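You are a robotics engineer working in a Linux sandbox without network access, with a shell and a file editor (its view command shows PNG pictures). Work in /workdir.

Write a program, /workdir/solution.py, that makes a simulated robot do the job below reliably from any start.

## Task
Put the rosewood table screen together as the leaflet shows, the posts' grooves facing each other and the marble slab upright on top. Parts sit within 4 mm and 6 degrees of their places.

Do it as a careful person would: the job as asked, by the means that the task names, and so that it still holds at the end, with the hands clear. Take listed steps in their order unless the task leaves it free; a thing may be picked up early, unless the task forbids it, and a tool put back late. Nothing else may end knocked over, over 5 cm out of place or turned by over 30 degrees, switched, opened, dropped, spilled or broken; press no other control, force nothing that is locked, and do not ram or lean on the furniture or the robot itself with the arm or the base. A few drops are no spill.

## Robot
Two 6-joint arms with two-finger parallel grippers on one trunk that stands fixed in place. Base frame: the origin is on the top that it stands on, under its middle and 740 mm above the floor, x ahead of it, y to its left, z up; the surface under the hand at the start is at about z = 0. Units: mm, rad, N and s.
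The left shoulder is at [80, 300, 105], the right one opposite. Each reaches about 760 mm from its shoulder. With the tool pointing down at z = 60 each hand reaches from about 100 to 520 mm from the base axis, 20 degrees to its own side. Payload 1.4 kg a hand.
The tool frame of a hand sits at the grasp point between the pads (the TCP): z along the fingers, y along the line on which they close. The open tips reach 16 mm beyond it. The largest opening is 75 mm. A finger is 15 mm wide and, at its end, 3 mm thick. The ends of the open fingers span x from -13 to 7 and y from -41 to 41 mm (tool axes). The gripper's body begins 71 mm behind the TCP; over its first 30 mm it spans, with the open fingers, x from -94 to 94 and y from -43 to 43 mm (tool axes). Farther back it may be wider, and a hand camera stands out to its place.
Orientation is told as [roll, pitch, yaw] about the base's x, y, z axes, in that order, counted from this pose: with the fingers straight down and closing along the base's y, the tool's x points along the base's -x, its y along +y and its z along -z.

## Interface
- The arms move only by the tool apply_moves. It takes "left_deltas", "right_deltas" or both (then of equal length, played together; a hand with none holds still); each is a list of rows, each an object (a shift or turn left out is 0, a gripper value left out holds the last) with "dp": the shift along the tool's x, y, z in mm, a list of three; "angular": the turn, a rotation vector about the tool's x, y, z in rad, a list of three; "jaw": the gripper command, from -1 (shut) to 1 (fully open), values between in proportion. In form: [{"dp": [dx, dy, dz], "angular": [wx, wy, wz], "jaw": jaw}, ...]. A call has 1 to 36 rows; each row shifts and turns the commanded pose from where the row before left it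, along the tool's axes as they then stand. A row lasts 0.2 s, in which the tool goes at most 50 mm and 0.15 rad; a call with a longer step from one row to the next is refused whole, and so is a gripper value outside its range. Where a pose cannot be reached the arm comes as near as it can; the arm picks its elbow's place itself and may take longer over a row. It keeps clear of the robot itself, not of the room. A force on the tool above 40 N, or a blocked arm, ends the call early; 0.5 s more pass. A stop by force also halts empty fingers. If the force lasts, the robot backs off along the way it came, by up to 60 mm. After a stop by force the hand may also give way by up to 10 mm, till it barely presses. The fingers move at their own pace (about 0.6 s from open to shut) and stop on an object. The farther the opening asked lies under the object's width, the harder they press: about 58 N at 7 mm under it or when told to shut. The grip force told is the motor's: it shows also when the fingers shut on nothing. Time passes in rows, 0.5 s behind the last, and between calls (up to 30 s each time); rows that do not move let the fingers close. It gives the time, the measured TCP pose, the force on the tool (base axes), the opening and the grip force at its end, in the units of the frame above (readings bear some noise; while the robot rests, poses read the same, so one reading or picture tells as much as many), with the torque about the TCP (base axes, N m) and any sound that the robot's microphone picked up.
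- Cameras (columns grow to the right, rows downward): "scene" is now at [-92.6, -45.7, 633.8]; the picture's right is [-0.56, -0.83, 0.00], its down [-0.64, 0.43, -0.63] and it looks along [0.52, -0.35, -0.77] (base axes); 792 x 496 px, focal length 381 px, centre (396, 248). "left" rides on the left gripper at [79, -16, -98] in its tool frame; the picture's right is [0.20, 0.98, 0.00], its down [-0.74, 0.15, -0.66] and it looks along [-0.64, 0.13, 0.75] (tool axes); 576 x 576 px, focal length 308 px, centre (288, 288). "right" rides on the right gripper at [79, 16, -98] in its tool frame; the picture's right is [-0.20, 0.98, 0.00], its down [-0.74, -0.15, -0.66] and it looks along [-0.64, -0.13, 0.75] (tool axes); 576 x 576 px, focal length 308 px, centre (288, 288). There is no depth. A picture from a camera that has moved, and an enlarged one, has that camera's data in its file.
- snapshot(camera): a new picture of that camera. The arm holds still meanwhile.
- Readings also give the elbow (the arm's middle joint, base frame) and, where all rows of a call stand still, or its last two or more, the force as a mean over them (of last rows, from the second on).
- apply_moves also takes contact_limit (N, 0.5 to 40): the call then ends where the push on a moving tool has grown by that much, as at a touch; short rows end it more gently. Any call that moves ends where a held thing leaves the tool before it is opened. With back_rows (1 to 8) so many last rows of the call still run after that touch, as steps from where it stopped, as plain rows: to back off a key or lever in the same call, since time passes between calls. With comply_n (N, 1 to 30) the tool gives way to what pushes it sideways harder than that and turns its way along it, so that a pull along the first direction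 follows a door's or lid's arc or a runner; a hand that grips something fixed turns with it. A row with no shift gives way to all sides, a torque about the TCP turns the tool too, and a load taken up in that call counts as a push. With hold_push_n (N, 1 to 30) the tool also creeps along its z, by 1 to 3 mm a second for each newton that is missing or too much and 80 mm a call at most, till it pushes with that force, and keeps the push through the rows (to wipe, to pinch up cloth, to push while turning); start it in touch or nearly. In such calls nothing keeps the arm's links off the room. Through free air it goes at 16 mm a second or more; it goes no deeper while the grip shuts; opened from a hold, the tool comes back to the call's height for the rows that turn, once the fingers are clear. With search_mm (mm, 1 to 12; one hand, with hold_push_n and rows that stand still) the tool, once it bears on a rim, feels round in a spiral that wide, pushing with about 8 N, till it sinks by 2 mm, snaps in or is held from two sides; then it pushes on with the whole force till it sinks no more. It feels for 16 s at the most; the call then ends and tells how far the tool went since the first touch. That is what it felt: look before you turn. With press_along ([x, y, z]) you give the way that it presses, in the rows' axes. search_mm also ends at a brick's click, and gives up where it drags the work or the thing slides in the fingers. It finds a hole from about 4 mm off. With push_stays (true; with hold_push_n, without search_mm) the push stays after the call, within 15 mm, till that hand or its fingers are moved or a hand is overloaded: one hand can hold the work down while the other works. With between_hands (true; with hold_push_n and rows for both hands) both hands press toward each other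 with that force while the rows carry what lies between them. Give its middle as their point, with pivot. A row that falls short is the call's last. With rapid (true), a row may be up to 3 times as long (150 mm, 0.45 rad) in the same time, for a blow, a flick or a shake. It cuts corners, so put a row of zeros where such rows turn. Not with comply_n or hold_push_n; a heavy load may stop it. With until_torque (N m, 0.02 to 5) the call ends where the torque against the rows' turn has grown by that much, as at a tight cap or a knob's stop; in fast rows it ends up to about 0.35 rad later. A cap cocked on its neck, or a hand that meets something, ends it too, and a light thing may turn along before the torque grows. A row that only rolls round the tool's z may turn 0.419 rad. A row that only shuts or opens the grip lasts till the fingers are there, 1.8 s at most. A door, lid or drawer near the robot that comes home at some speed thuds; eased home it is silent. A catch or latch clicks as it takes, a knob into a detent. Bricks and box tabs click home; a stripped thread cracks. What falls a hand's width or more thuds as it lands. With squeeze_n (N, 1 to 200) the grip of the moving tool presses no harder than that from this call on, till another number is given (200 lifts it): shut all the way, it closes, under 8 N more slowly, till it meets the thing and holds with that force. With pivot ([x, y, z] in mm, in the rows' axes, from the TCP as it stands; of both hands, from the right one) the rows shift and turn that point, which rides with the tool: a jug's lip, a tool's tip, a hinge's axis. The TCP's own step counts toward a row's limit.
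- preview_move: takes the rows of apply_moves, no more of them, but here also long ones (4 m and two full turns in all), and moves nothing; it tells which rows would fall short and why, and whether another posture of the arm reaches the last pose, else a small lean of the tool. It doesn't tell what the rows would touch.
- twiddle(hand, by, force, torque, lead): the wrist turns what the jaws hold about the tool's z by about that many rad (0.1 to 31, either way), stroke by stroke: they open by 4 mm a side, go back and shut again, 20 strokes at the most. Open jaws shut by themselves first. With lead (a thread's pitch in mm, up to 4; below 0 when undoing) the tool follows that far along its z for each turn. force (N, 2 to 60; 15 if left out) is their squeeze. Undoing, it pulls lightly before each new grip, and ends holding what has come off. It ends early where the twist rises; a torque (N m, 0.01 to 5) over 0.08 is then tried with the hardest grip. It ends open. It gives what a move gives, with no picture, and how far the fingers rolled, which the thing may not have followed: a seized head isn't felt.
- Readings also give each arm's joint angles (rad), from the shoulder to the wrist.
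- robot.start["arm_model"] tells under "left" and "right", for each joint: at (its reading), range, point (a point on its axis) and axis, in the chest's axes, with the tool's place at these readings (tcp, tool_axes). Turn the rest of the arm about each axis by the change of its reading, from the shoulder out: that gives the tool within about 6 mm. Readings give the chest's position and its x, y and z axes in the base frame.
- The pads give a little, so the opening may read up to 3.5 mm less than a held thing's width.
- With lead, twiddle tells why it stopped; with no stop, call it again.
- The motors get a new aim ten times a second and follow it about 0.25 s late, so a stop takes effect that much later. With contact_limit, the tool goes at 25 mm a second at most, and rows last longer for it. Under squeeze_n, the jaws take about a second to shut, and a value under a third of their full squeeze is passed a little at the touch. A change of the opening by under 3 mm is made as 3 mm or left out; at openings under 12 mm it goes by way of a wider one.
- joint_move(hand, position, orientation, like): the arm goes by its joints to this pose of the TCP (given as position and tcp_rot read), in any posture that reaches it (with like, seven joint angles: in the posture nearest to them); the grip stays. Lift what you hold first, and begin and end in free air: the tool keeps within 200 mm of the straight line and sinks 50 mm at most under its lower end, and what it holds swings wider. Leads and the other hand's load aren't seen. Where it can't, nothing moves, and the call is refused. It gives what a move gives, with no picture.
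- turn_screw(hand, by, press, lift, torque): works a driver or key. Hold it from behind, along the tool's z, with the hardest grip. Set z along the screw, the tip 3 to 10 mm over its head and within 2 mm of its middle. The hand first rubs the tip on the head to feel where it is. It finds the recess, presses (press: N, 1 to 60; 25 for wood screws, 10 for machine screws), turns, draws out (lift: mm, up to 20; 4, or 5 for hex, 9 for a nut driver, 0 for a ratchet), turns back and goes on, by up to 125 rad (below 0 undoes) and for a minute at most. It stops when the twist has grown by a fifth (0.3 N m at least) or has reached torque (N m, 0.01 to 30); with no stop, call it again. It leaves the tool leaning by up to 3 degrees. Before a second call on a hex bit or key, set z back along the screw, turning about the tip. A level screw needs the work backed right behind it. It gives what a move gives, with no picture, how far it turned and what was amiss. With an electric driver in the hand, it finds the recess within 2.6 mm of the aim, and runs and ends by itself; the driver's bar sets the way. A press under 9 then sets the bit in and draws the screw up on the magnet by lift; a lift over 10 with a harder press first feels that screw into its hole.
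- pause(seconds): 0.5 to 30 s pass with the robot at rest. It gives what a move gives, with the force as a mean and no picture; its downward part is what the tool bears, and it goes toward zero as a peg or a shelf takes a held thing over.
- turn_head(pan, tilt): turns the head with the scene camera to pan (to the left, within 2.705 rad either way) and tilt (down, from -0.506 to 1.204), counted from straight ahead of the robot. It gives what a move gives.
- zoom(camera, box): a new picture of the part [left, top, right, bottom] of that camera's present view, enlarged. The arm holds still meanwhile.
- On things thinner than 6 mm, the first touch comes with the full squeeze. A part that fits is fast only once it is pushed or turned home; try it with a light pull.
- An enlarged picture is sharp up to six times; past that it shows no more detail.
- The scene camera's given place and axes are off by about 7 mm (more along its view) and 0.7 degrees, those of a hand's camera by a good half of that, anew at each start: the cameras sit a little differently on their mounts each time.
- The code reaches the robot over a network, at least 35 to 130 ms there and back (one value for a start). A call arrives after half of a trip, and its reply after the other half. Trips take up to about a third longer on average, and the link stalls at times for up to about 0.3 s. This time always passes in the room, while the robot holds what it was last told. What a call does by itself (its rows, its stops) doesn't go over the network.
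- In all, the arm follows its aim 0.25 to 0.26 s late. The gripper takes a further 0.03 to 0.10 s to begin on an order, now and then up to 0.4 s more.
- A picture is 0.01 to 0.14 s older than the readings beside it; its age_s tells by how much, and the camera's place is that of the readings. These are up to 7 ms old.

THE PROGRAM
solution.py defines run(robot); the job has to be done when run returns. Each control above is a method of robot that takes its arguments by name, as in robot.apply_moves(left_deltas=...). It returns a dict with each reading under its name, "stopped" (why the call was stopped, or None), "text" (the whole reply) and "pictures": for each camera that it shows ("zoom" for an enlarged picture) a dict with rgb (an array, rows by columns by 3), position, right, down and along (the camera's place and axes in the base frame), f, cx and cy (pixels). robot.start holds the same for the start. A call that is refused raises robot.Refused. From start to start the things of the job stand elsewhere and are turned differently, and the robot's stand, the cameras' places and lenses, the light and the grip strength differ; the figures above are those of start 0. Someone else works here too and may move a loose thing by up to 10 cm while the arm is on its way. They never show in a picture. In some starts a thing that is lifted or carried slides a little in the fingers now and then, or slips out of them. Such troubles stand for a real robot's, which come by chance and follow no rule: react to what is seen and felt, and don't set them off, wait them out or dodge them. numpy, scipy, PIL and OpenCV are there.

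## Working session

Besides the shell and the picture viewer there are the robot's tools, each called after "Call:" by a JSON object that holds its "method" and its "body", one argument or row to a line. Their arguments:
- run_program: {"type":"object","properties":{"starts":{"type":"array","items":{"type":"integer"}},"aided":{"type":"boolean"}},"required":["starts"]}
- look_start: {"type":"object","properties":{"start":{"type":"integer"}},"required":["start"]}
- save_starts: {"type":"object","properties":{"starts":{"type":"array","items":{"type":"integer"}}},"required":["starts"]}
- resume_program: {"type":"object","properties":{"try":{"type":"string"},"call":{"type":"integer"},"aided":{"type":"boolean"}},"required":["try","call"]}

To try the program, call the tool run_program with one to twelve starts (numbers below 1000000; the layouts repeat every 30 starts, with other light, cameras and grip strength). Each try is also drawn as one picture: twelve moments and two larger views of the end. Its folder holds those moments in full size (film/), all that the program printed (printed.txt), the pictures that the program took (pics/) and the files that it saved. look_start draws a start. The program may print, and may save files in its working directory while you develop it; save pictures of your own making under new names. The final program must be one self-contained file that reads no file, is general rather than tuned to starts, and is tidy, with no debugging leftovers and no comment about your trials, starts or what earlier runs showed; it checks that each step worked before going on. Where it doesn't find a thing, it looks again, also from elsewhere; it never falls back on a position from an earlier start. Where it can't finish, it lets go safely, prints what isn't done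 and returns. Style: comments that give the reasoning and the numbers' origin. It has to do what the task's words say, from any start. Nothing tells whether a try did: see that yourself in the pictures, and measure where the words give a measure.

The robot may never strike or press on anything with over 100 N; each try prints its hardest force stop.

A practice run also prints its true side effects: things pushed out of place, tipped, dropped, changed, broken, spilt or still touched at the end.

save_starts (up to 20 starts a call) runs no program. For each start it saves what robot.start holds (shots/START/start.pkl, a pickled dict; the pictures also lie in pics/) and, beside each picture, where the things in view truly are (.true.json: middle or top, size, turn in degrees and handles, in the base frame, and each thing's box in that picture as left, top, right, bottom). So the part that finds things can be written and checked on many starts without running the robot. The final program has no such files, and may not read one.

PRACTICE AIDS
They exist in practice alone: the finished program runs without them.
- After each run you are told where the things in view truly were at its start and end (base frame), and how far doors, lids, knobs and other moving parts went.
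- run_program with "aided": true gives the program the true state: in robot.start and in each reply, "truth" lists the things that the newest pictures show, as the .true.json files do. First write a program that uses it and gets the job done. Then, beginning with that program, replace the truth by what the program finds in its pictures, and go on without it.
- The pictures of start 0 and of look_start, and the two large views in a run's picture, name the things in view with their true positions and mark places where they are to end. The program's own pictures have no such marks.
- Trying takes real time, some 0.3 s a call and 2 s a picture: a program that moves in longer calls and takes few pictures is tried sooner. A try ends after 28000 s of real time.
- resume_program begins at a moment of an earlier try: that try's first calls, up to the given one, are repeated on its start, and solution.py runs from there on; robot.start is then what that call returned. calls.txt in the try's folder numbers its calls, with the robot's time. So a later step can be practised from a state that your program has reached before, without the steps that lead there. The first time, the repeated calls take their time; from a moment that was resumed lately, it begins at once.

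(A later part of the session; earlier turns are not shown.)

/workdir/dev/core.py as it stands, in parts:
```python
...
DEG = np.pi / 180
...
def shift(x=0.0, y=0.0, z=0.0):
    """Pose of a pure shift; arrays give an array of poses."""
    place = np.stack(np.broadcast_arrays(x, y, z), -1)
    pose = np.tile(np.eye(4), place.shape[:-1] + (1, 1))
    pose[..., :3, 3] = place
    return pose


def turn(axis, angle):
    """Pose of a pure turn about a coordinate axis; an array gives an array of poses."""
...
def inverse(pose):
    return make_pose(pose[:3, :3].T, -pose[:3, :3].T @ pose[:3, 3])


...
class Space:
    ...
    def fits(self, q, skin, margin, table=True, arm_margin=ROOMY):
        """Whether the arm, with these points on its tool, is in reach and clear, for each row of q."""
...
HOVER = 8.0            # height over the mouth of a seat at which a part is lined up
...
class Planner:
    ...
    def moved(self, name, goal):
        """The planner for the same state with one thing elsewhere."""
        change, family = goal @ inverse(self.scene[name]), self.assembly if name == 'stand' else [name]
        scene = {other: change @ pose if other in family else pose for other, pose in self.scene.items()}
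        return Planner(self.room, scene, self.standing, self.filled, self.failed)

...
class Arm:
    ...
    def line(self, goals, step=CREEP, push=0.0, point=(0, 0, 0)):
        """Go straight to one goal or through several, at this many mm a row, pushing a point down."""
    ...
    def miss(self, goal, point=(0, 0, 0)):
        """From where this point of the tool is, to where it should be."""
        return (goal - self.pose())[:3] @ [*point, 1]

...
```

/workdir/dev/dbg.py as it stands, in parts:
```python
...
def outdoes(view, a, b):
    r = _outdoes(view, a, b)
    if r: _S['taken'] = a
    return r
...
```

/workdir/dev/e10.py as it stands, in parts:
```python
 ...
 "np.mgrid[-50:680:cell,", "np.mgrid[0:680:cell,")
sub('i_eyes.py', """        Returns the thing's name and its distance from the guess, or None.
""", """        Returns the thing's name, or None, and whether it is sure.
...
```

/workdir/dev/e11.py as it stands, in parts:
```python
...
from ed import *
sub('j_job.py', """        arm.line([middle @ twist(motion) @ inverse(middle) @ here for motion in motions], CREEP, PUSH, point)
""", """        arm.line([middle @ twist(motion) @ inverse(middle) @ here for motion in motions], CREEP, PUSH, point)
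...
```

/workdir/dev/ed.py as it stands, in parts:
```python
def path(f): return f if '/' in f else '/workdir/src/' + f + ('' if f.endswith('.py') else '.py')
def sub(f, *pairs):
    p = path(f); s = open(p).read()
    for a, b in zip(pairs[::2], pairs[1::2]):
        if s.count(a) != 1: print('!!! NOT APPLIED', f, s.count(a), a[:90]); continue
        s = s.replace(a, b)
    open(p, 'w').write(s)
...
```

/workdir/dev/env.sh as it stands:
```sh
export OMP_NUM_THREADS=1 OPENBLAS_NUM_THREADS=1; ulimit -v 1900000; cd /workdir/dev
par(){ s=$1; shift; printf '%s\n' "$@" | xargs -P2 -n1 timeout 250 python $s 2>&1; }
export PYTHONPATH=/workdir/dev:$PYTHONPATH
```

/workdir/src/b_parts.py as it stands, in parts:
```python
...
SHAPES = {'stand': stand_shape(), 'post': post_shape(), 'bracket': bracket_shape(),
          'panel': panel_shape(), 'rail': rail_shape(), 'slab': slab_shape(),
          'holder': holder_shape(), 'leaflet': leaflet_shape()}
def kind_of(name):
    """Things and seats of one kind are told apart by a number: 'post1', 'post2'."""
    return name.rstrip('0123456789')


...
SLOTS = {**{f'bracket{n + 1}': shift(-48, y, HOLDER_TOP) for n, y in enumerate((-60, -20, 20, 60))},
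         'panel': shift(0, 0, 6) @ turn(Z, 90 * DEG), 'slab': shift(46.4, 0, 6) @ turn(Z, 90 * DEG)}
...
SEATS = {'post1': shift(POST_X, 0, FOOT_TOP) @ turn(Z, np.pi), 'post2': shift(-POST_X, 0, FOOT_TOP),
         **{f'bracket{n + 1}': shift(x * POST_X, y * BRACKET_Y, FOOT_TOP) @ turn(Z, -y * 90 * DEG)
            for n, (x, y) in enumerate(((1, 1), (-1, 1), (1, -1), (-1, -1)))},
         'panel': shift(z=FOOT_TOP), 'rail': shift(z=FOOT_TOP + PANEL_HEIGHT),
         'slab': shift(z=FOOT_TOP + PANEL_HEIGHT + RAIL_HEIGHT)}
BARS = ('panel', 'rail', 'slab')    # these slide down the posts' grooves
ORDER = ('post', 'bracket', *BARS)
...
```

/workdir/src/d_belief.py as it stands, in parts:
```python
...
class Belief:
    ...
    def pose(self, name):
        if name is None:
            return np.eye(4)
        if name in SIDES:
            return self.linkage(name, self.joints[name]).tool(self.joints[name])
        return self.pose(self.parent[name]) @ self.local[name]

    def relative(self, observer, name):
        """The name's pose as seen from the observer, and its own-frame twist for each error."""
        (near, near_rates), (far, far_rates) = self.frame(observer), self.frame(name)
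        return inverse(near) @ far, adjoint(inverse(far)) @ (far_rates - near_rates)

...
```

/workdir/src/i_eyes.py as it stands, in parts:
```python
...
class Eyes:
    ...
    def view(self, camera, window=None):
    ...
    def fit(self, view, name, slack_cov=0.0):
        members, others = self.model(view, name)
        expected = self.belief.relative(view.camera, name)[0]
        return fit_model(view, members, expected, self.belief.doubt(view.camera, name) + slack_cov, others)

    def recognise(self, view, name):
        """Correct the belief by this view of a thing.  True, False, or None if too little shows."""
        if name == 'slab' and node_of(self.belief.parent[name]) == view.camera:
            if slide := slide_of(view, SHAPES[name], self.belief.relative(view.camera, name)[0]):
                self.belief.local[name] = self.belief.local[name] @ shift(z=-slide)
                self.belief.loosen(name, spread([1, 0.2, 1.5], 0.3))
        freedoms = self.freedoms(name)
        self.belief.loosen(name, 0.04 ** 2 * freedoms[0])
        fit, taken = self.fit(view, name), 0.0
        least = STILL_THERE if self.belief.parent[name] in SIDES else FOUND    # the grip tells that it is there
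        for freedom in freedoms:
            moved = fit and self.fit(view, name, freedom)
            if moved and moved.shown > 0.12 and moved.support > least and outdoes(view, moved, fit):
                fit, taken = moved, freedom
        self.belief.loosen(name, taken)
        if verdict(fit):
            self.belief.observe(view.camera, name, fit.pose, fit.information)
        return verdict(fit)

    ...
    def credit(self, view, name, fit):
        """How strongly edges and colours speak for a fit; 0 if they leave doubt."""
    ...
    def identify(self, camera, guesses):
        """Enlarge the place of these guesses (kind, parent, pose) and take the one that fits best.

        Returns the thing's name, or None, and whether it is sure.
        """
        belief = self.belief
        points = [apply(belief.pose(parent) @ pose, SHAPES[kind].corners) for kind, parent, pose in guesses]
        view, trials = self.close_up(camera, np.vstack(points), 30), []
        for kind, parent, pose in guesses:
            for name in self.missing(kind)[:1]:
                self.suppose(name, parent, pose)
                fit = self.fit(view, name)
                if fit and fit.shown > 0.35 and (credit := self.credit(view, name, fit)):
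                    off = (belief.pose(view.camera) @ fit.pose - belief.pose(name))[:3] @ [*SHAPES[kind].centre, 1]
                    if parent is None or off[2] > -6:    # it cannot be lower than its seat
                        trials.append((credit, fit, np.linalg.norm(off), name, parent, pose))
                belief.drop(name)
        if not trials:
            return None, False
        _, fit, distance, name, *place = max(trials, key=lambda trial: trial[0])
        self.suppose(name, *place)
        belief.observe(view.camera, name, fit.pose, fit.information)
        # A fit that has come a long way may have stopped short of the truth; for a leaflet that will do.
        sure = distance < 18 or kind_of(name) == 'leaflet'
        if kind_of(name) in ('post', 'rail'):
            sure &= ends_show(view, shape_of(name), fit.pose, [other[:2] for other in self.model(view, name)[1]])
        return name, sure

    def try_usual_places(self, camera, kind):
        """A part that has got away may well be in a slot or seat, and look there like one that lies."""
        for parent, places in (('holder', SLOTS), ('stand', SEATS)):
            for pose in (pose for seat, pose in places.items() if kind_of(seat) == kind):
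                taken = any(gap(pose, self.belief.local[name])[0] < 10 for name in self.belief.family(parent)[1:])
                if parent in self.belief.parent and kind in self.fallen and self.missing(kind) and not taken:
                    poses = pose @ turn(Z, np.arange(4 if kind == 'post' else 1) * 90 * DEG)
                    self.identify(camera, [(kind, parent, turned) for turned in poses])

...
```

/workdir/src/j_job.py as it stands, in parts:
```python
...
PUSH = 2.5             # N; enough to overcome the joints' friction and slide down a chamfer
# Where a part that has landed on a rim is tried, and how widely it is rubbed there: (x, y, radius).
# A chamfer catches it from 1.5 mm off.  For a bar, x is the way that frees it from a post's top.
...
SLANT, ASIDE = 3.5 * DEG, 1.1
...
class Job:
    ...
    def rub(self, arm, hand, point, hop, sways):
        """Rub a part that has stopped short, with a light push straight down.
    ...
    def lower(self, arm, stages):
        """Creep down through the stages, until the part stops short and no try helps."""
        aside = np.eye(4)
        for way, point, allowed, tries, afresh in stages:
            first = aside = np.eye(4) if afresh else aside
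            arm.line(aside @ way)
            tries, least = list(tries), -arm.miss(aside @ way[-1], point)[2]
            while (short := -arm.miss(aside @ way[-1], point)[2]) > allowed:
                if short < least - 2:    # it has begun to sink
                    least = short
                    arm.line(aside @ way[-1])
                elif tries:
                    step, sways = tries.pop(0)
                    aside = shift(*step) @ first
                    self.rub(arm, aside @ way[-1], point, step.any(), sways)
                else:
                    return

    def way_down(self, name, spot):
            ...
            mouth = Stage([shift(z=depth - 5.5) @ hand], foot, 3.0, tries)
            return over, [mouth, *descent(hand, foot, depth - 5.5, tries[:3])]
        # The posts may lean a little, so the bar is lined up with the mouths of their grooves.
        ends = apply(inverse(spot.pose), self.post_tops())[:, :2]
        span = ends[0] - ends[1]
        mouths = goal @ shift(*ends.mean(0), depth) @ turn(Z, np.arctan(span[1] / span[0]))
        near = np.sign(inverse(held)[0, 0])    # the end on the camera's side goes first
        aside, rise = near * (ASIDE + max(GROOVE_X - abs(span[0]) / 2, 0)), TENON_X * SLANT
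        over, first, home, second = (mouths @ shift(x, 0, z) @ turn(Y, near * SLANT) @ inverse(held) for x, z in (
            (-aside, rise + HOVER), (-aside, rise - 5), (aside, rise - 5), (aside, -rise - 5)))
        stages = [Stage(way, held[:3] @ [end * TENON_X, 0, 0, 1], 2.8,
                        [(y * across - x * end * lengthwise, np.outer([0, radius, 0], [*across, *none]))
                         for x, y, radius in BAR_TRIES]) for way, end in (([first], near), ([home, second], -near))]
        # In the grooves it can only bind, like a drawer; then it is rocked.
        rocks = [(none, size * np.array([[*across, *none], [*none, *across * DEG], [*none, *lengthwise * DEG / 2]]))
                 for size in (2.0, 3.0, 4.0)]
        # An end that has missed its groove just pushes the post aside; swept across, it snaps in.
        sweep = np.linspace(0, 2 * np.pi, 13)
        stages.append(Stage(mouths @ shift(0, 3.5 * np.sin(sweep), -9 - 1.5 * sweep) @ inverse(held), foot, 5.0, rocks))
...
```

View /tmp/a.png

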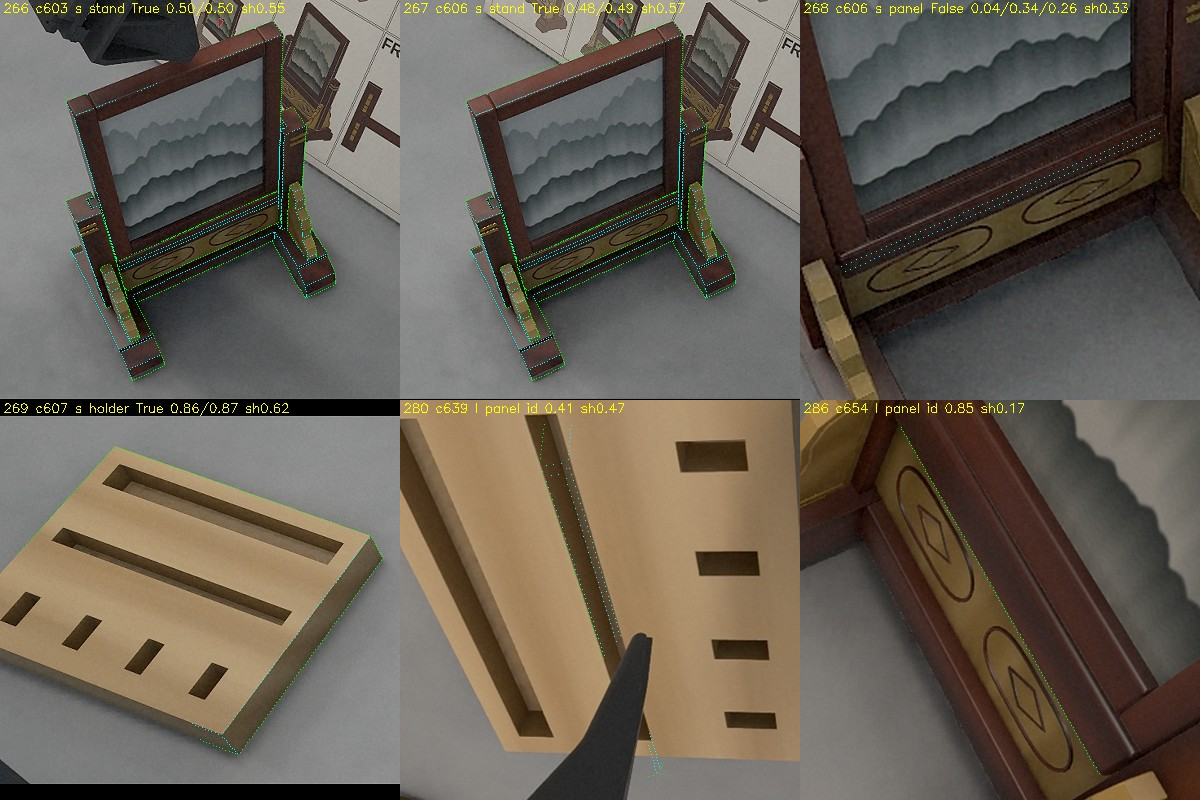

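```bash
cd /workdir/dev; . ./env.sh; ./lg 47_start117 540 562 "line to|settled|jaw|tops" | cut -c1-150 | head -50; cat ../src/d_belief.py | sed -n 1,185p | grep -n "def " ; grep -n "def outdoes" -A16 ../src/e_vision.py
```

```text
[550] fit 235 c550 l stand True 0.39/0.40 sh0.35 f 427 [0.6 -0.4 -0.2 0. -0.1 -0.2]
[550] fit 236 c550 l rail True 0.58/0.57/0.41 sh0.20 f 427 [0.4 0.2 -0.1 -0. -0.1 -0.1]
[553] ## take stock
[554] fit 237 c554 s stand True 0.55/0.54 sh0.61 f 1336 [0.1 0.3 -0.1 0. 0. 0. ]
[555] fit 238 c555 s holder True 0.63/0.64 sh0.63 f 1216 [0.1 0.6 0.1 0. -0. 0.3]
[558] fit 239 c558 r stand True 0.50/0.49 sh0.55 f 308 [-0.7 0. -0.2 0.1 -0.1 0.3]
[558] fit 240 c558 r holder True 0.80/0.81 sh0.42 f 308 [0.4 0. 0.1 0. -0.1 -0. ]
[559] fit 241 c559 r post1 True 0.62/0.64/0.61/0.61 sh0.43 f 577 [0. -0. -0. -0.2 0.1 -0.1]
[559] fit 242 c559 r post2 True 0.61/0.64/0.63/0.64 sh0.62 f 577 [-0. 0. -0. 0.2 -0. 0.5]
[559] fit 243 c559 r rail True 0.86/0.88/0.89 sh0.79 f 577 [-0.3 0.1 -0.4 0.5 -0. 0. ]
[562] fit 244 c562 s stand True 0.53/0.53 sh0.61 f 1325 [0.3 0. -0.1 0. 0. -0.2]
[562] fit 245 c562 s post1 True 0.76/0.77/0.76/0.77 sh0.62 f 1325 [-0. 0. 0. -0.1 -0. 0.1]
[562] fit 246 c562 s post2 True 0.73/0.76/0.76/0.76 sh0.88 f 1325 [-0. 0. -0. -0.1 0. -0.4]
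[562] fit 247 c562 s rail True-MOVED 0.67/0.67/0.91 sh0.36 f 1325 [0.2 0.4 -27.1 -0. 0. -0. ]
[562] ## c562 1037s plan(0s) slab:l -> slab tilt 50 drop 0
23:def spread(shifts, degrees):
28:def on_table(name, pose, millimetres, degrees):
42:    def __init__(self):
54:    def reset(self, name, cov):
63:    def put(self, name, parent, pose, cov):
67:    def hand_over(self, name, side, grasp):
77:    def drop(self, name):
81:    def loosen(self, name, cov):
84:    def things(self):
87:    def family(self, name):
90:    def scene(self):
94:    def read_arm(self, side, joints, aimed, opening):
106:    def torques(self, side, q):
116:    def factors(self, side, q):
122:    def linkage(self, side, near=WORKING_POSTURE):
126:    def frame(self, name):
141:    def pose(self, name):
148:    def relative(self, observer, name):
153:    def doubt(self, observer, name):
158:    def observe(self, observer, name, measured, information):
174:    def bodies(self):
182:    def fixed_bodies(self):
240:def outdoes(view, fit, other):
241-    """Whether a fit explains the picture clearly better than another of the same model.
242-
243-    Short of a great gain, only the edges that the two put in different places have a say: along
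244-    the line of sight a pose can stray by several millimetres and gain 0.1 on all the rest.
245-    """
246-    pixels, normals, scale = view.normals(fit.pose, fit.edges)
247-    apart = np.abs(((view.normals(other.pose, fit.edges)[0] - pixels) * normals).sum(1)) > 0.8 * scale
248-    gains = agreement(view, fit.pose, fit.edges) - agreement(view, other.pose, fit.edges) - 0.1
249-    gain = (fit.edges.weights * gains)[apart].sum()
250-    return fit.support > other.support + (0.0 if gain > 2.5 else 0.16)
251-
252-
253-def probes(kind, rest):
254-    """Points that have the thing's colour, and pairs of points of which at least one has not."""
255-    random = np.random.default_rng(0)
256-    if kind == 'leaflet':
```

```bash
cd /workdir/dev; . ./env.sh; cat > e12.py <<'EOF'
import sys; sys.path.insert(0,'/workdir/dev')
from ed import *
sub('i_eyes.py', """    def recognise(self, view, name):
""", """    def possible(self, view, name, fit):
        \"\"\"A part cannot be lower than its slot or seat, however well some parallel edge there fits.\"\"\"
        parent = self.belief.parent[name]
        seats = [pose for seat, pose in PLACES.get(parent, {}).items() if kind_of(seat) == kind_of(name)]
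        return not seats or (inverse(self.belief.relative(view.camera, parent)[0]) @ fit.pose - seats[0])[2, 3] > -6

    def recognise(self, view, name):
""", """            if moved and moved.shown > 0.12 and moved.support > least and outdoes(view, moved, fit):
""", """            if (moved and moved.shown > 0.12 and moved.support > least and self.possible(view, name, moved)
                    and outdoes(view, moved, fit)):
""", """                if fit and fit.shown > 0.35 and (credit := self.credit(view, name, fit)):
                    off = (belief.pose(view.camera) @ fit.pose - belief.pose(name))[:3] @ [*SHAPES[kind].centre, 1]
                    if parent is None or off[2] > -6:    # it cannot be lower than its seat
                        trials.append((credit, fit, np.linalg.norm(off), name, parent, pose))
""", """                if fit and fit.shown > 0.35 and self.possible(view, name, fit):
                    off = (belief.pose(view.camera) @ fit.pose - belief.pose(name))[:3] @ [*SHAPES[kind].centre, 1]
                    if credit := self.credit(view, name, fit):
                        trials.append((credit, fit, np.linalg.norm(off), name, parent, pose))
""", "for parent, places in (('holder', SLOTS), ('stand', SEATS)):", "for parent, places in PLACES.items():")
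sub('b_parts.py', "BARS = ('panel'", "PLACES = {'holder': SLOTS, 'stand': SEATS}\nBARS = ('panel'")
sub('j_job.py', """            tries, least = list(tries), -arm.miss(aside @ way[-1], point)[2]
            while (short := -arm.miss(aside @ way[-1], point)[2]) > allowed:
                if short < least - 2:    # it has begun to sink
                    least = short
                    arm.line(aside @ way[-1])
                elif tries:
                    step, sways = tries.pop(0)
                    aside = shift(*step) @ first
                    self.rub(arm, aside @ way[-1], point, step.any(), sways)
""", """            tries, least, give = list(tries), -arm.miss(aside @ way[-1], point)[2], 0.0
            while (short := give - arm.miss(aside @ way[-1], point)[2]) > allowed:
                if short < least - 2:    # it has begun to sink
                    least = short
                    arm.line(aside @ way[-1])
                elif tries:
                    step, sways = tries.pop(0)
                    aside, give = shift(*step) @ first, GIVE
                    self.rub(arm, aside @ way[-1], point, step.any(), sways)
""", """# Where a part that has landed""", """GIVE = 1.5             # mm by which the arm then reads lower, though the part has not moved
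# Where a part that has landed""",
"""        over, first, home, second = (mouths @ shift(x, 0, z) @ turn(Y, near * SLANT) @ inverse(held) for x, z in (
            (-aside, rise + HOVER), (-aside, rise - 5), (aside, rise - 5), (aside, -rise - 5)))
""", """        # The farther the end hangs below the hand, the less well it is known; missing the groove is the lesser harm.
        wide = aside + near * 0.7 * DEG * inverse(held)[2, 3]
        over, first, home, second = (mouths @ shift(x, 0, z) @ turn(Y, near * SLANT) @ inverse(held) for x, z in (
            (-wide, rise + HOVER), (-wide, rise - 5), (aside, rise - 5), (aside, -rise - 5)))
""")
EOF
python e12.py; python build.py dbg.py maxtroubles=4; sed -n 145,160p ../src/d_belief.py
```

```text
            return self.linkage(name, self.joints[name]).tool(self.joints[name])
        return self.pose(self.parent[name]) @ self.local[name]

    def relative(self, observer, name):
        """The name's pose as seen from the observer, and its own-frame twist for each error."""
        (near, near_rates), (far, far_rates) = self.frame(observer), self.frame(name)
        return inverse(near) @ far, adjoint(inverse(far)) @ (far_rates - near_rates)

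    def doubt(self, observer, name):
        """Covariance of that relative pose."""
        rates = self.relative(observer, name)[1]
        return rates @ self.cov @ rates.T

    def observe(self, observer, name, measured, information):
        """Iterated Kalman update with a measured relative pose and its information matrix."""
        applied = np.zeros(len(self.cov))
```

Call:
{"method": "run_program", "body": {
  "starts": [140,141,142,143,145,149,132,136]
}}

```text
start 140: the program ran to its end; ended at 915 s after 567 calls; force stops 0; side effects: none; picture: runs/048_start140/film.png
truly, at the start (base frame, mm): screen stand middle [357.0, -204.0, 14.0], turned 91.0 degrees; grooved post middle [162.0, -416.0, 9.0], turned 76.0 degrees; grooved post middle [250.0, -424.0, 9.0], turned 67.0 degrees; carved bracket middle [310.0, 91.0, 46.0], turned 169.0 degrees; carved bracket middle [302.0, 52.0, 46.0], turned 169.0 degrees; carved bracket middle [295.0, 12.0, 46.0], turned 169.0 degrees; carved bracket middle [287.0, -27.0, 46.0], turned 169.0 degrees; carved panel middle [345.0, 23.0, 25.0], turned -101.0 degrees; cross rail middle [414.0, -426.0, 8.0], turned -99.0 degrees; marble slab middle [391.0, 14.0, 89.0], turned -101.0 degrees; small block middle [378.0, 275.0, 11.0], turned 10.0 degrees; large cap block middle [413.0, 360.0, 18.0], turned -82.0 degrees; small block middle [388.0, 210.0, 11.0], turned -76.0 degrees; small block middle [306.0, 307.0, 11.0], turned -87.0 degrees; small block middle [306.0, 239.0, 11.0], turned -99.0 degrees; small block middle [306.0, 375.0, 11.0], turned -6.0 degrees
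truly, at the end (base frame, mm): screen stand middle [317.0, -193.0, 14.0], turned 167.0 degrees; grooved post middle [241.0, -176.0, 82.0], turned -13.0 degrees; grooved post middle [395.0, -211.0, 82.0], turned 167.0 degrees; carved bracket middle [400.0, -182.0, 53.0], turned 78.0 degrees; carved bracket middle [248.0, -148.0, 53.0], turned 76.0 degrees; carved bracket middle [235.0, -205.0, 53.0], turned -103.0 degrees; carved panel middle [317.0, -193.0, 47.0], turned 167.0 degrees; cross rail middle [317.0, -193.0, 74.0], turned -13.0 degrees; marble slab middle [319.0, -194.0, 164.0], turned 167.0 degrees; small block middle [306.0, 375.0, 11.0], turned -6.0 degrees; small block middle [238.0, 375.0, 11.0], turned -83.0 degrees; small block middle [306.0, 307.0, 11.0], turned -87.0 degrees; small block middle [238.0, 307.0, 11.0], turned 5.0 degrees; column plinth middle [328.0, 500.0, 69.0], turned -90.0 degrees; large cap block middle [413.0, 360.0, 18.0], turned -82.0 degrees; small block middle [306.0, 239.0, 11.0], turned -99.0 degrees
c567 The screen is put together.
sdr> sdr> p1r p2r> p2r p2r b1r b2r b3l b3l* b4r> b4r plr rlr sbr**
end calls 567 pics 157 real 1091s sim 915s

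start 141: the program ran to its end; ended at 960 s after 629 calls; force stops 0; side effects: none; picture: runs/048_start141/film.png
truly, at the start (base frame, mm): screen stand middle [215.0, -174.0, 14.0], turned -116.0 degrees; grooved post middle [148.0, -417.0, 9.0], turned 81.0 degrees; grooved post middle [213.0, -396.0, 9.0], turned 86.0 degrees; carved bracket middle [255.0, 139.0, 46.0], turned 148.0 degrees; carved bracket middle [234.0, 105.0, 46.0], turned 148.0 degrees; carved bracket middle [212.0, 71.0, 46.0], turned 148.0 degrees; carved bracket middle [191.0, 38.0, 46.0], turned 148.0 degrees; carved panel middle [264.0, 63.0, 25.0], turned -122.0 degrees; cross rail middle [388.0, -161.0, 8.0], turned 84.0 degrees; marble slab middle [302.0, 38.0, 89.0], turned -122.0 degrees; small block middle [338.0, 260.0, 11.0], turned -76.0 degrees; small block middle [328.0, 325.0, 11.0], turned 10.0 degrees; leaflet middle [539.0, -264.0, 133.0], turned -84.0 degrees; large cap block middle [363.0, 410.0, 18.0], turned -82.0 degrees; small block middle [256.0, 289.0, 11.0], turned -99.0 degrees; small block middle [256.0, 357.0, 11.0], turned -87.0 degrees
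truly, at the end (base frame, mm): screen stand middle [263.0, -175.0, 14.0], turned 179.0 degrees; grooved post middle [184.0, -174.0, 82.0], turned -1.0 degrees; grooved post middle [341.0, -175.0, 82.0], turned 179.0 degrees; carved bracket middle [184.0, -203.0, 53.0], turned -90.0 degrees; carved bracket middle [341.0, -147.0, 53.0], turned 90.0 degrees; carved bracket middle [185.0, -145.0, 53.0], turned 90.0 degrees; carved panel middle [262.0, -175.0, 47.0], turned 179.0 degrees; cross rail middle [263.0, -175.0, 74.0], turned -1.0 degrees; marble slab middle [262.0, -174.0, 164.0], turned 179.0 degrees; small block middle [256.0, 357.0, 11.0], turned -87.0 degrees; small block middle [256.0, 425.0, 11.0], turned -6.0 degrees; small block middle [328.0, 325.0, 11.0], turned 10.0 degrees; large cap block middle [363.0, 410.0, 18.0], turned -82.0 degrees; small block middle [256.0, 289.0, 11.0], turned -99.0 degrees; small block middle [188.0, 357.0, 11.0], turned 5.0 degrees; small block middle [188.0, 425.0, 11.0], turned -83.0 degrees
c629 The screen is put together.
sdr> sdr> p1r p2r> p2r p2r b1l b1l** b2l b3l> b3r b4l> b4r plr rll> rlr sbr
end calls 629 pics 177 real 1076s sim 959s

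start 142: the program ran to its end; ended at 865 s after 560 calls; force stops 0; side effects: none; picture: runs/048_start142/film.png
truly, at the start (base frame, mm): screen stand middle [273.0, -291.0, 14.0], turned 169.0 degrees; grooved post middle [197.0, -535.0, 9.0], turned 91.0 degrees; grooved post middle [347.0, -566.0, 9.0], turned 104.0 degrees; carved bracket middle [204.0, -13.0, 46.0], turned 180.0 degrees; carved bracket middle [204.0, -53.0, 46.0], turned 180.0 degrees; carved bracket middle [203.0, -93.0, 46.0], turned 180.0 degrees; carved bracket middle [203.0, -133.0, 46.0], turned 180.0 degrees; carved panel middle [252.0, -73.0, 25.0], turned -90.0 degrees; cross rail middle [11.0, -490.0, 8.0], turned 98.0 degrees; marble slab middle [298.0, -73.0, 89.0], turned -90.0 degrees; large cap block middle [413.0, 260.0, 18.0], turned -82.0 degrees; small block middle [306.0, 275.0, 11.0], turned -6.0 degrees; column plinth middle [328.0, 400.0, 69.0], turned -90.0 degrees; small block middle [378.0, 175.0, 11.0], turned 10.0 degrees; small block middle [306.0, 207.0, 11.0], turned -87.0 degrees; small block middle [238.0, 275.0, 11.0], turned -83.0 degrees
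truly, at the end (base frame, mm): screen stand middle [330.0, -366.0, 14.0], turned 136.0 degrees; grooved post middle [387.0, -420.0, 82.0], turned 137.0 degrees; grooved post middle [274.0, -311.0, 82.0], turned -44.0 degrees; carved bracket middle [295.0, -291.0, 53.0], turned 46.0 degrees; carved bracket middle [407.0, -399.0, 53.0], turned 46.0 degrees; carved bracket middle [366.0, -440.0, 53.0], turned -134.0 degrees; carved bracket middle [254.0, -333.0, 53.0], turned -134.0 degrees; carved panel middle [331.0, -366.0, 47.0], turned 136.0 degrees; cross rail middle [330.0, -366.0, 74.0], turned 136.0 degrees; marble slab middle [330.0, -366.0, 164.0], turned 136.0 degrees; column plinth middle [328.0, 400.0, 69.0], turned -90.0 degrees; small block middle [306.0, 275.0, 11.0], turned -6.0 degrees; small block middle [238.0, 275.0, 11.0], turned -83.0 degrees; large cap block middle [413.0, 260.0, 18.0], turned -82.0 degrees; small block middle [306.0, 207.0, 11.0], turned -87.0 degrees; small block middle [238.0, 207.0, 11.0], turned 5.0 degrees
c560 The screen is put together.
sdr> sdr> p2r* p1r> p1r p1r b1r b2r b4r b3r plr rlr sbr
end calls 560 pics 169 real 1026s sim 864s

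start 143: the program ran to its end; ended at 995 s after 604 calls; force stops 0; side effects: none; picture: runs/048_start143/film.png
truly, at the start (base frame, mm): screen stand middle [286.0, -218.0, 14.0], turned 25.0 degrees; grooved post middle [160.0, -456.0, 9.0], turned 105.0 degrees; carved bracket middle [339.0, 86.0, 46.0], turned 151.0 degrees; carved bracket middle [320.0, 51.0, 46.0], turned 151.0 degrees; carved bracket middle [300.0, 16.0, 46.0], turned 151.0 degrees; carved bracket middle [281.0, -19.0, 46.0], turned 151.0 degrees; carved panel middle [352.0, 11.0, 25.0], turned -119.0 degrees; cross rail middle [455.0, -483.0, 8.0], turned -50.0 degrees; marble slab middle [392.0, -12.0, 89.0], turned -119.0 degrees; small block middle [378.0, 275.0, 11.0], turned 10.0 degrees; large cap block middle [413.0, 360.0, 18.0], turned -82.0 degrees; small block middle [388.0, 210.0, 11.0], turned -76.0 degrees; small block middle [306.0, 307.0, 11.0], turned -87.0 degrees; small block middle [306.0, 239.0, 11.0], turned -99.0 degrees; small block middle [306.0, 375.0, 11.0], turned -6.0 degrees; small block middle [238.0, 307.0, 11.0], turned 5.0 degrees
truly, at the end (base frame, mm): screen stand middle [317.0, -196.0, 14.0], turned -16.0 degrees; grooved post middle [242.0, -175.0, 82.0], turned -16.0 degrees; grooved post middle [393.0, -217.0, 82.0], turned 164.0 degrees; carved bracket middle [400.0, -189.0, 53.0], turned 74.0 degrees; carved bracket middle [250.0, -147.0, 53.0], turned 74.0 degrees; carved bracket middle [234.0, -203.0, 53.0], turned -106.0 degrees; carved bracket middle [384.0, -245.0, 53.0], turned -105.0 degrees; carved panel middle [317.0, -196.0, 47.0], turned 164.0 degrees; cross rail middle [318.0, -196.0, 74.0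], turned -16.0 degrees; marble slab middle [318.0, -196.0, 164.0], turned 164.0 degrees; small block middle [306.0, 375.0, 11.0], turned -6.0 degrees; small block middle [238.0, 375.0, 11.0], turned -83.0 degrees; small block middle [306.0, 307.0, 11.0], turned -87.0 degrees; small block middle [238.0, 307.0, 11.0], turned 5.0 degrees; column plinth middle [328.0, 500.0, 69.0], turned -90.0 degrees; large cap block middle [413.0, 360.0, 18.0], turned -82.0 degrees
c604 The screen is put together.
sdr> sdr> p1r p2r> p2r p2r b1r b2r b3l b3l*** b4l> b4r* plr rlr sbr
end calls 604 pics 174 real 1128s sim 995s

start 145: the program ran to its end; ended at 864 s after 549 calls; force stops 0; side effects: none; picture: runs/048_start145/film.png
truly, at the start (base frame, mm): screen stand middle [185.0, -125.0, 14.0], turned 8.0 degrees; grooved post middle [293.0, -397.0, 9.0], turned 103.0 degrees; grooved post middle [214.0, -405.0, 9.0], turned 87.0 degrees; carved bracket middle [205.0, 150.0, 46.0], turned -165.0 degrees; carved bracket middle [215.0, 111.0, 46.0], turned -165.0 degrees; carved bracket middle [226.0, 73.0, 46.0], turned -165.0 degrees; carved bracket middle [236.0, 34.0, 46.0], turned -165.0 degrees; carved panel middle [267.0, 104.0, 25.0], turned -75.0 degrees; cross rail middle [262.0, -261.0, 8.0], turned 4.0 degrees; marble slab middle [312.0, 116.0, 89.0], turned -75.0 degrees; small block middle [338.0, 260.0, 11.0], turned -76.0 degrees; small block middle [328.0, 325.0, 11.0], turned 10.0 degrees; large cap block middle [363.0, 410.0, 18.0], turned -82.0 degrees; leaflet middle [472.0, -251.0, 133.0], turned -96.0 degrees; small block middle [256.0, 289.0, 11.0], turned -99.0 degrees; small block middle [256.0, 357.0, 11.0], turned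 -87.0 degrees
truly, at the end (base frame, mm): screen stand middle [260.0, -171.0, 14.0], turned 1.0 degrees; grooved post middle [339.0, -170.0, 82.0], turned -179.0 degrees; grooved post middle [182.0, -172.0, 82.0], turned 1.0 degrees; carved bracket middle [183.0, -201.0, 53.0], turned -89.0 degrees; carved bracket middle [338.0, -141.0, 53.0], turned 91.0 degrees; carved bracket middle [182.0, -143.0, 53.0], turned 90.0 degrees; carved panel middle [260.0, -171.0, 47.0], turned -179.0 degrees; cross rail middle [261.0, -171.0, 74.0], turned 1.0 degrees; marble slab middle [261.0, -171.0, 164.0], turned -179.0 degrees; small block middle [256.0, 357.0, 11.0], turned -87.0 degrees; small block middle [256.0, 425.0, 11.0], turned -6.0 degrees; small block middle [328.0, 325.0, 11.0], turned 10.0 degrees; large cap block middle [363.0, 410.0, 18.0], turned -82.0 degrees; small block middle [256.0, 289.0, 11.0], turned -99.0 degrees; small block middle [188.0, 357.0, 11.0], turned 5.0 degrees; small block middle [188.0, 425.0, 11.0], turned -83.0 degrees
SHORT 430 ["right hand out of reach, approached as far as the arm can: row 1 (row 1: the arm would meet the robot's body; short by 4.0 mm and 0.0 rad)"]
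SHORT 431 ["right hand out of reach, approached as far as the arm can: row 1 (row 1: the arm would meet the robot's body; short by 4.0 mm and 0.0 rad)"]
SHORT 432 ["right hand out of reach, approached as far as the arm can: row 1 (row 1: the arm would meet the robot's body; short by 3.0 mm and 0.0 rad)"]
SHORT 433 ["right hand out of reach, approached as far as the arm can: row 1 (row 1: the arm would meet the robot's body; short by 15.0 mm and 0.0 rad)"]
c433 Trouble: the hand does not get to the rail.
c549 The screen is put together.
sdr> sdr> p1r* p2r> p2r p2r b1r* b2l b2l* b3l b4r plr rlr rlr sbr
end calls 549 pics 154 real 1007s sim 864s

start 149: the program ran to its end; ended at 937 s after 594 calls; force stops 0; side effects: none; picture: runs/048_start149/film.png
truly, at the start (base frame, mm): screen stand middle [308.0, -342.0, 14.0], turned -162.0 degrees; grooved post middle [142.0, -475.0, 9.0], turned 113.0 degrees; grooved post middle [239.0, -540.0, 9.0], turned 92.0 degrees; carved bracket middle [184.0, -16.0, 46.0], turned -180.0 degrees; carved bracket middle [184.0, -56.0, 46.0], turned -180.0 degrees; carved bracket middle [184.0, -96.0, 46.0], turned -180.0 degrees; carved bracket middle [184.0, -136.0, 46.0], turned -180.0 degrees; carved panel middle [232.0, -76.0, 25.0], turned -90.0 degrees; cross rail middle [377.0, -576.0, 8.0], turned -60.0 degrees; marble slab middle [278.0, -76.0, 89.0], turned -90.0 degrees; large cap block middle [413.0, 260.0, 18.0], turned -82.0 degrees; small block middle [306.0, 275.0, 11.0], turned -6.0 degrees; column plinth middle [328.0, 400.0, 69.0], turned -90.0 degrees; small block middle [378.0, 175.0, 11.0], turned 10.0 degrees; small block middle [306.0, 207.0, 11.0], turned -87.0 degrees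; leaflet middle [587.0, -289.0, 133.0], turned -93.0 degrees
truly, at the end (base frame, mm): screen stand middle [324.0, -360.0, 14.0], turned 137.0 degrees; grooved post middle [380.0, -413.0, 82.0], turned 136.0 degrees; grooved post middle [267.0, -306.0, 82.0], turned -44.0 degrees; carved bracket middle [401.0, -393.0, 53.0], turned 47.0 degrees; carved bracket middle [288.0, -285.0, 53.0], turned 47.0 degrees; carved bracket middle [360.0, -434.0, 53.0], turned -134.0 degrees; carved bracket middle [247.0, -327.0, 53.0], turned -134.0 degrees; cross rail middle [324.0, -359.0, 74.0], turned -43.0 degrees; marble slab middle [324.0, -359.0, 164.0], turned 136.0 degrees; column plinth middle [328.0, 400.0, 69.0], turned -90.0 degrees; small block middle [306.0, 275.0, 11.0], turned -6.0 degrees; small block middle [238.0, 275.0, 11.0], turned -83.0 degrees; large cap block middle [413.0, 260.0, 18.0], turned -82.0 degrees; small block middle [306.0, 207.0, 11.0], turned -87.0 degrees; small block middle [238.0, 207.0, 11.0], turned 5.0 degrees; small block middle [378.0, 175.0, 11.0], turned 10.0 degrees
c126 Trouble: the stand is not where it was.
c139 Trouble: the post1 had to be put back.
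c249 Trouble: a pose is out of reach of the right arm.
c594 The screen is put together.
p1r> p1r> p1r sdr> p1r* p2r* p2r b1r* b2r b3r b4r* plr rlr sbr
end calls 594 pics 184 real 1130s sim 937s

start 132: the program ran to its end; ended at 1018 s after 663 calls; force stops 0; side effects: none; picture: runs/048_start132/film.png
truly, at the start (base frame, mm): screen stand middle [270.0, -301.0, 14.0], turned -59.0 degrees; grooved post middle [91.0, -466.0, 9.0], turned 80.0 degrees; grooved post middle [322.0, -556.0, 9.0], turned 85.0 degrees; carved bracket middle [160.0, 7.0, 46.0], turned 178.0 degrees; carved bracket middle [158.0, -33.0, 46.0], turned 178.0 degrees; carved bracket middle [157.0, -73.0, 46.0], turned 178.0 degrees; carved bracket middle [155.0, -113.0, 46.0], turned 178.0 degrees; carved panel middle [206.0, -55.0, 25.0], turned -92.0 degrees; cross rail middle [415.0, -354.0, 8.0], turned -98.0 degrees; marble slab middle [251.0, -56.0, 89.0], turned -92.0 degrees; large cap block middle [413.0, 260.0, 18.0], turned -82.0 degrees; small block middle [306.0, 275.0, 11.0], turned -6.0 degrees; column plinth middle [328.0, 400.0, 69.0], turned -90.0 degrees; small block middle [378.0, 175.0, 11.0], turned 10.0 degrees; small block middle [306.0, 207.0, 11.0], turned -87.0 degrees; small block middle [238.0, 275.0, 11.0], turned -83.0 degrees
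truly, at the end (base frame, mm): screen stand middle [283.0, -319.0, 14.0], turned -31.0 degrees; grooved post middle [351.0, -361.0, 82.0], turned 149.0 degrees; grooved post middle [215.0, -279.0, 82.0], turned -31.0 degrees; carved bracket middle [201.0, -304.0, 53.0], turned -120.0 degrees; carved bracket middle [334.0, -385.0, 53.0], turned -120.0 degrees; carved bracket middle [231.0, -254.0, 53.0], turned 60.0 degrees; carved bracket middle [364.0, -335.0, 53.0], turned 59.0 degrees; cross rail middle [282.0, -319.0, 74.0], turned -31.0 degrees; marble slab middle [285.0, -320.0, 164.0], turned 149.0 degrees; column plinth middle [328.0, 400.0, 69.0], turned -90.0 degrees; small block middle [306.0, 275.0, 11.0], turned -6.0 degrees; small block middle [238.0, 275.0, 11.0], turned -83.0 degrees; small block middle [306.0, 207.0, 11.0], turned -87.0 degrees; large cap block middle [413.0, 260.0, 18.0], turned -82.0 degrees; small block middle [238.0, 207.0, 11.0], turned 5.0 degrees; small block middle [378.0, 175.0, 11.0], turned 10.0 degrees
c129 Trouble: the post1 is not where it was.
c134 Trouble: the post1 is not where it was.
c148 Trouble: the post1 had to be put back.
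c663 The screen is put together.
sdr> sdr> p1r> p1r p1r* sdr> p2r> p2r* p2r b3r b2r b1r b4r> b4r plr rlr> rlr sbr*
end calls 663 pics 192 real 1229s sim 1018s

start 136: the program ran to its end; ended at 944 s after 563 calls; force stops 0; side effects: none; picture: runs/048_start136/film.png
truly, at the start (base frame, mm): screen stand middle [229.0, -207.0, 14.0], turned -101.0 degrees; grooved post middle [178.0, -415.0, 9.0], turned 63.0 degrees; grooved post middle [284.0, -418.0, 9.0], turned 114.0 degrees; carved bracket middle [262.0, 73.0, 46.0], turned -147.0 degrees; carved bracket middle [283.0, 39.0, 46.0], turned -147.0 degrees; carved bracket middle [305.0, 5.0, 46.0], turned -147.0 degrees; carved bracket middle [326.0, -28.0, 46.0], turned -147.0 degrees; carved panel middle [334.0, 48.0, 25.0], turned -57.0 degrees; cross rail middle [391.0, -548.0, 8.0], turned -119.0 degrees; marble slab middle [373.0, 73.0, 89.0], turned -57.0 degrees; small block middle [378.0, 275.0, 11.0], turned 10.0 degrees; large cap block middle [413.0, 360.0, 18.0], turned -82.0 degrees; small block middle [388.0, 210.0, 11.0], turned -76.0 degrees; small block middle [306.0, 307.0, 11.0], turned -87.0 degrees; small block middle [306.0, 239.0, 11.0], turned -99.0 degrees; small block middle [306.0, 375.0, 11.0], turned -6.0 degrees
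truly, at the end (base frame, mm): screen stand middle [316.0, -182.0, 14.0], turned 164.0 degrees; grooved post middle [241.0, -161.0, 82.0], turned -16.0 degrees; grooved post middle [391.0, -204.0, 82.0], turned 164.0 degrees; carved bracket middle [399.0, -175.0, 53.0], turned 75.0 degrees; carved bracket middle [249.0, -133.0, 53.0], turned 74.0 degrees; carved bracket middle [383.0, -232.0, 53.0], turned -106.0 degrees; carved bracket middle [233.0, -189.0, 53.0], turned -106.0 degrees; carved panel middle [315.0, -182.0, 47.0], turned 164.0 degrees; cross rail middle [317.0, -183.0, 74.0], turned -16.0 degrees; marble slab middle [316.0, -183.0, 164.0], turned -16.0 degrees; small block middle [306.0, 375.0, 11.0], turned -6.0 degrees; small block middle [238.0, 375.0, 11.0], turned -83.0 degrees; small block middle [306.0, 307.0, 11.0], turned -87.0 degrees; small block middle [238.0, 307.0, 11.0], turned 5.0 degrees; column plinth middle [328.0, 500.0, 69.0], turned -90.0 degrees; large cap block middle [413.0, 360.0, 18.0], turned -82.0 degrees
c467 The rail does not go home.
c563 The screen is put together.
sdr> sdr> p2r* p1r* p1r b1r b2r b3l b3l b4l****** plr rlr*** sbl
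end calls 563 pics 161 real 1179s sim 944s
```

```bash
cd /workdir/dev; . ./env.sh; ls ../runs/048_start136; grep "plan(" ../runs/048_start136/log.txt | tail -4; ./lg 48_start136 318 352 "credit|fit" | cut -c1-120 | head -42; echo; ./lg 48_start136 450 470 "credit" | cut -c1-120
```

```text
calls.txt
film
film.png
log.txt
obs.pkl
ov.pkl
pics
printed.txt
solution.py
state_127.pkl
state_162.pkl
state_202.pkl
state_235.pkl
state_275.pkl
state_298.pkl
state_333.pkl
state_378.pkl
state_436.pkl
state_49.pkl
state_510.pkl
state_67.pkl
state_91.pkl
[333] ## c333 769s plan(0s) bracket4:l -> bracket4 tilt 48 drop 0
[378] ## c378 891s plan(0s) panel:r -> panel tilt 30 drop 24
[436] ## c436 976s plan(0s) rail:r -> rail tilt 30 drop 0
[510] ## c510 1096s plan(0s) slab:l -> slab tilt 82 drop 0
[319] line to [252.6 -131.2 98.5] miss [1.5 -0.6 1.4] F [0.7 0.6 1.4] w 6.8
[320] line to [252.6 -131.2 98.5] miss [-0.5 -0.2 1. ] F [-0.5 -0.5 1. ] w 6.8
[320] settled [-0.5 -0.4 1. ] rot [0.1 -0.1 0.2] F [-0.5 -0.5 1. ]
[323] line to [253.2 -131.7 98. ] miss [-0.6 0.8 -1.9] F [0.7 0. 1.6] w 6.8
[324] line to [253.2 -131.7 98. ] miss [0.5 -0.9 2.1] F [-1. 1.2 1.2] w 6.8
[325] line to [253.2 -131.7 98. ] miss [-1.5 0.5 0.2] F [0.9 -0.5 1.7] w 6.8
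[326] line to [253.2 -131.7 98. ] miss [-1. -0.3 0.1] F [-0.5 0.1 1.7] w 6.8
[326] settled [-1.2 -0.3 0.1] rot [0.2 -0. 0. ] F [-0.5 0.1 1.7]
[327] line to [253.2 -131.7 84.5] miss [0.4 -0.5 -1.7] F [1.9 -1.5 2. ] w 6.8
[328] line to [253.2 -131.7 73.5] miss [0.6 -0.2 -2.6] F [0. 0.1 2.5] w 6.8
[329] line to [252.6 -131.4 76.1] miss [0.3 0. -0.5] F [-1.3 0.9 -2.2] w 6.8
[330] jaw 20 -> 19.9
[331] line to [255.4 -120.7 92.7] miss [0.7 -0.7 -0.1] F [-0.6 -1. -1.7] w 19.9
[332] line to [259.4 -105.7 116. ] miss [-1.1 -0.7 0.9] F [1.1 -3. -1.4] w 19.9
[333] ## c333 769s plan(0s) bracket4:l -> bracket4 tilt 48 drop 0
[334] jaw 20 -> 19.9
[339] line to [251.9 66.4 66.7] miss [0.4 0.5 0.2] F [-0.5 0.5 1.7] w 19.9
[341] line to [252. 66.2 56.7] miss [0.9 1.5 0.7] F [0.3 -0.6 0.1] w 19.9
[342] line to [252. 66.2 56.7] miss [0.8 -0.7 0.2] F [0.3 0.2 1.8] w 19.9
[342] settled [0.8 -0.7 0.2] rot [-0. 0.1 0.2] F [0.3 0.2 1.8]
[343] line to [252. 66.2 44.7] miss [0.2 0. 0. ] F [-0.1 -0.7 1. ] w 19.9
[344] jaw 0.0 -> 7.2
[345] line to [251.3 66.3 69.5] miss [0.1 -1. 0.9] F [0.2 2.4 -0.8] w 7.2
[346] line to [251.3 66.3 85.5] miss [0.1 -1.1 0.2] F [-0.3 1.8 -2.3] w 7.2
[352] line to [407. -161.7 79.1] miss [1.2 -0.8 -0.4] F [5. -4.6 1.2] w 7.2

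[450] fit 187 c450 s post1 True 0.67/0.67/0.68/0.67 sh0.86 f 1093 [0. 0. -0. 0. -0.1 0.2]
[450] fit 188 c450 s post2 True 0.60/0.60/0.60/0.60 sh0.75 f 1093 [-0. 0. -0. -0. 0.3 0.3]
[450] fit 189 c450 s stand True 0.54/0.55 sh0.72 f 1093 [0.2 -0.1 0.1 -0. -0. 0. ]
[454] fit 190 c454 r post1 True 0.67/0.79/0.72/0.81 sh0.40 f 441 [0.5 0.5 -0.1 0.1 -0. 0. ]
[454] fit 191 c454 r post2 True 0.60/0.61/0.60/0.61 sh0.22 f 441 [-0. 0.2 -0.1 0. -0. -0. ]
[454] fit 192 c454 r rail True 0.51/0.62/0.61 sh0.79 f 441 [0.3 0.1 -0.1 0.1 -0.1 0.1]
[454] fit 193 c454 r stand True 0.45/0.45 sh0.33 f 441 [-0.1 -0.1 -0.2 0.1 -0. 0.3]
[455] line to [304.4 -178.1 185.9] miss [0.3 -0.2 -0.9] F [1.4 0.7 1.1] w 16.9
[456] fit 194 c456 r post1 True 0.66/0.74/0.69/0.74 sh0.43 f 446 [0.2 0. -0. 0. 0. -0. ]
[456] fit 195 c456 r post2 True-MOVED 0.20/0.67/0.62/0.67 sh0.14 f 446 [0. 0.4 -0. -0.3 0. 0.2]
[456] fit 196 c456 r rail True 0.53/0.50/0.64 sh0.78 f 446 [0.2 0. -0.3 0. -0. 0. ]
[456] fit 197 c456 r stand True 0.51/0.51 sh0.26 f 446 [-0.3 0.1 0.1 0. 0.1 -0. ]
[456] tops [74.1 -0.1] [-73.4 1.3]
[457] line to [304.5 -178.6 183.9] miss [-0.4 0. 0. ] F [2.1 1.5 1.4] w 16.9
[457] settled [-0.4 -0. -0.1] rot [0.1 -0.1 -0.1] F [2.1 1.5 1.4]
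[458] fit 198 c458 s rail True-MOVED 0.41/0.61/0.61 sh0.21 f 1046 [-0.7 -0.1 -12.6 -0.1 -0.5 0.3]
[458] fit 199 c458 s stand True 0.52/0.52 sh0.36 f 1046 [0.1 0.2 0.1 -0. -0. -0.2]
[459] fit 200 c459 r post1 True-MOVED 0.54/0.73/0.71/0.73 sh0.34 f 391 [-0. -0.1 -0.7 0.3 0.5 -0.7]
[459] fit 201 c459 r post2 True 0.74/0.77/0.74/0.77 sh0.13 f 391 [0. 0.4 -0.1 0.1 -0. 0. ]
[459] fit 202 c459 r rail True-MOVED 0.13/0.47/0.48 sh0.78 f 391 [1. 0.2 10.2 0.2 2.6 -0.4]
[459] fit 203 c459 r stand True 0.49/0.50 sh0.25 f 391 [-0.1 0.2 -0.1 0.1 -0. -0.1]
[459] tops [73.3 0.6] [-73.4 1.4]
[460] line to [304.4 -179.4 185.3] miss [0.9 -0.3 -0.6] F [1.9 0.9 1.6] w 16.9
[461] line to [304.4 -179.4 185.3] miss [0.4 -0.6 1. ] F [1.7 0.3 1.6] w 16.9
[461] settled [0.3 -0.6 1.2] rot [-0.4 0.1 0.1] F [1.7 0.3 1.6]
[461] tops [73.3 0.6] [-73.4 1.4]
[462] line to [304.4 -179.4 172.3] miss [-1. 1.1 -0.1] F [1.2 2.3 1.6] w 16.9
[463] line to [300.8 -178.3 163.3] miss [-1.8 2.2 -1.7] F [2.5 1.6 1.7] w 16.9
[464] line to [303.7 -179.2 155.1] miss [-6.8 1.6 -9.5] F [-1.4 -0.9 3.5] w 16.9
[465] line to [303.7 -179.2 165.1] miss [-0.1 1.9 0.4] F [0.3 -0.6 1. ] w 16.9
[465] ## rub 1.9 [-7.7 1.6 -10. ] -> [0. 2.1 -9.5]
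[466] line to [303.7 -179.2 164.6] miss [-0.2 1.6 0.8] F [0.2 -2.1 1.4] w 16.9
[466] ## rub 2.9 [0. 2.1 -9.5] -> [-0.2 1.8 -8.7]
[467] line to [303.7 -179.2 163.8] miss [1.1 -1.1 0.3] F [-0.6 -0.8 2.2] w 16.9
[467] ## rub 3.8 [-0.2 1.8 -8.7] -> [1. -1.1 -8.5]
[467] ## c467 The rail does not go home.
[468] line to [302.6 -178.1 184.5] miss [-0.6 1. 0.4] F [-1. -1.1 -2. ] w 16.9
[469] fit 204 c469 r stand risenFalse 0.44/0.47 sh0.26 f 346 [-0.1 0. -0.6 0.4 0.1 0.5]
[470] fit 205 c470 s stand risenFalse 0.44/0.46 sh0.36 f 1125 [1.2 -0. 1.4 0.2 -0.3 0.1]
```

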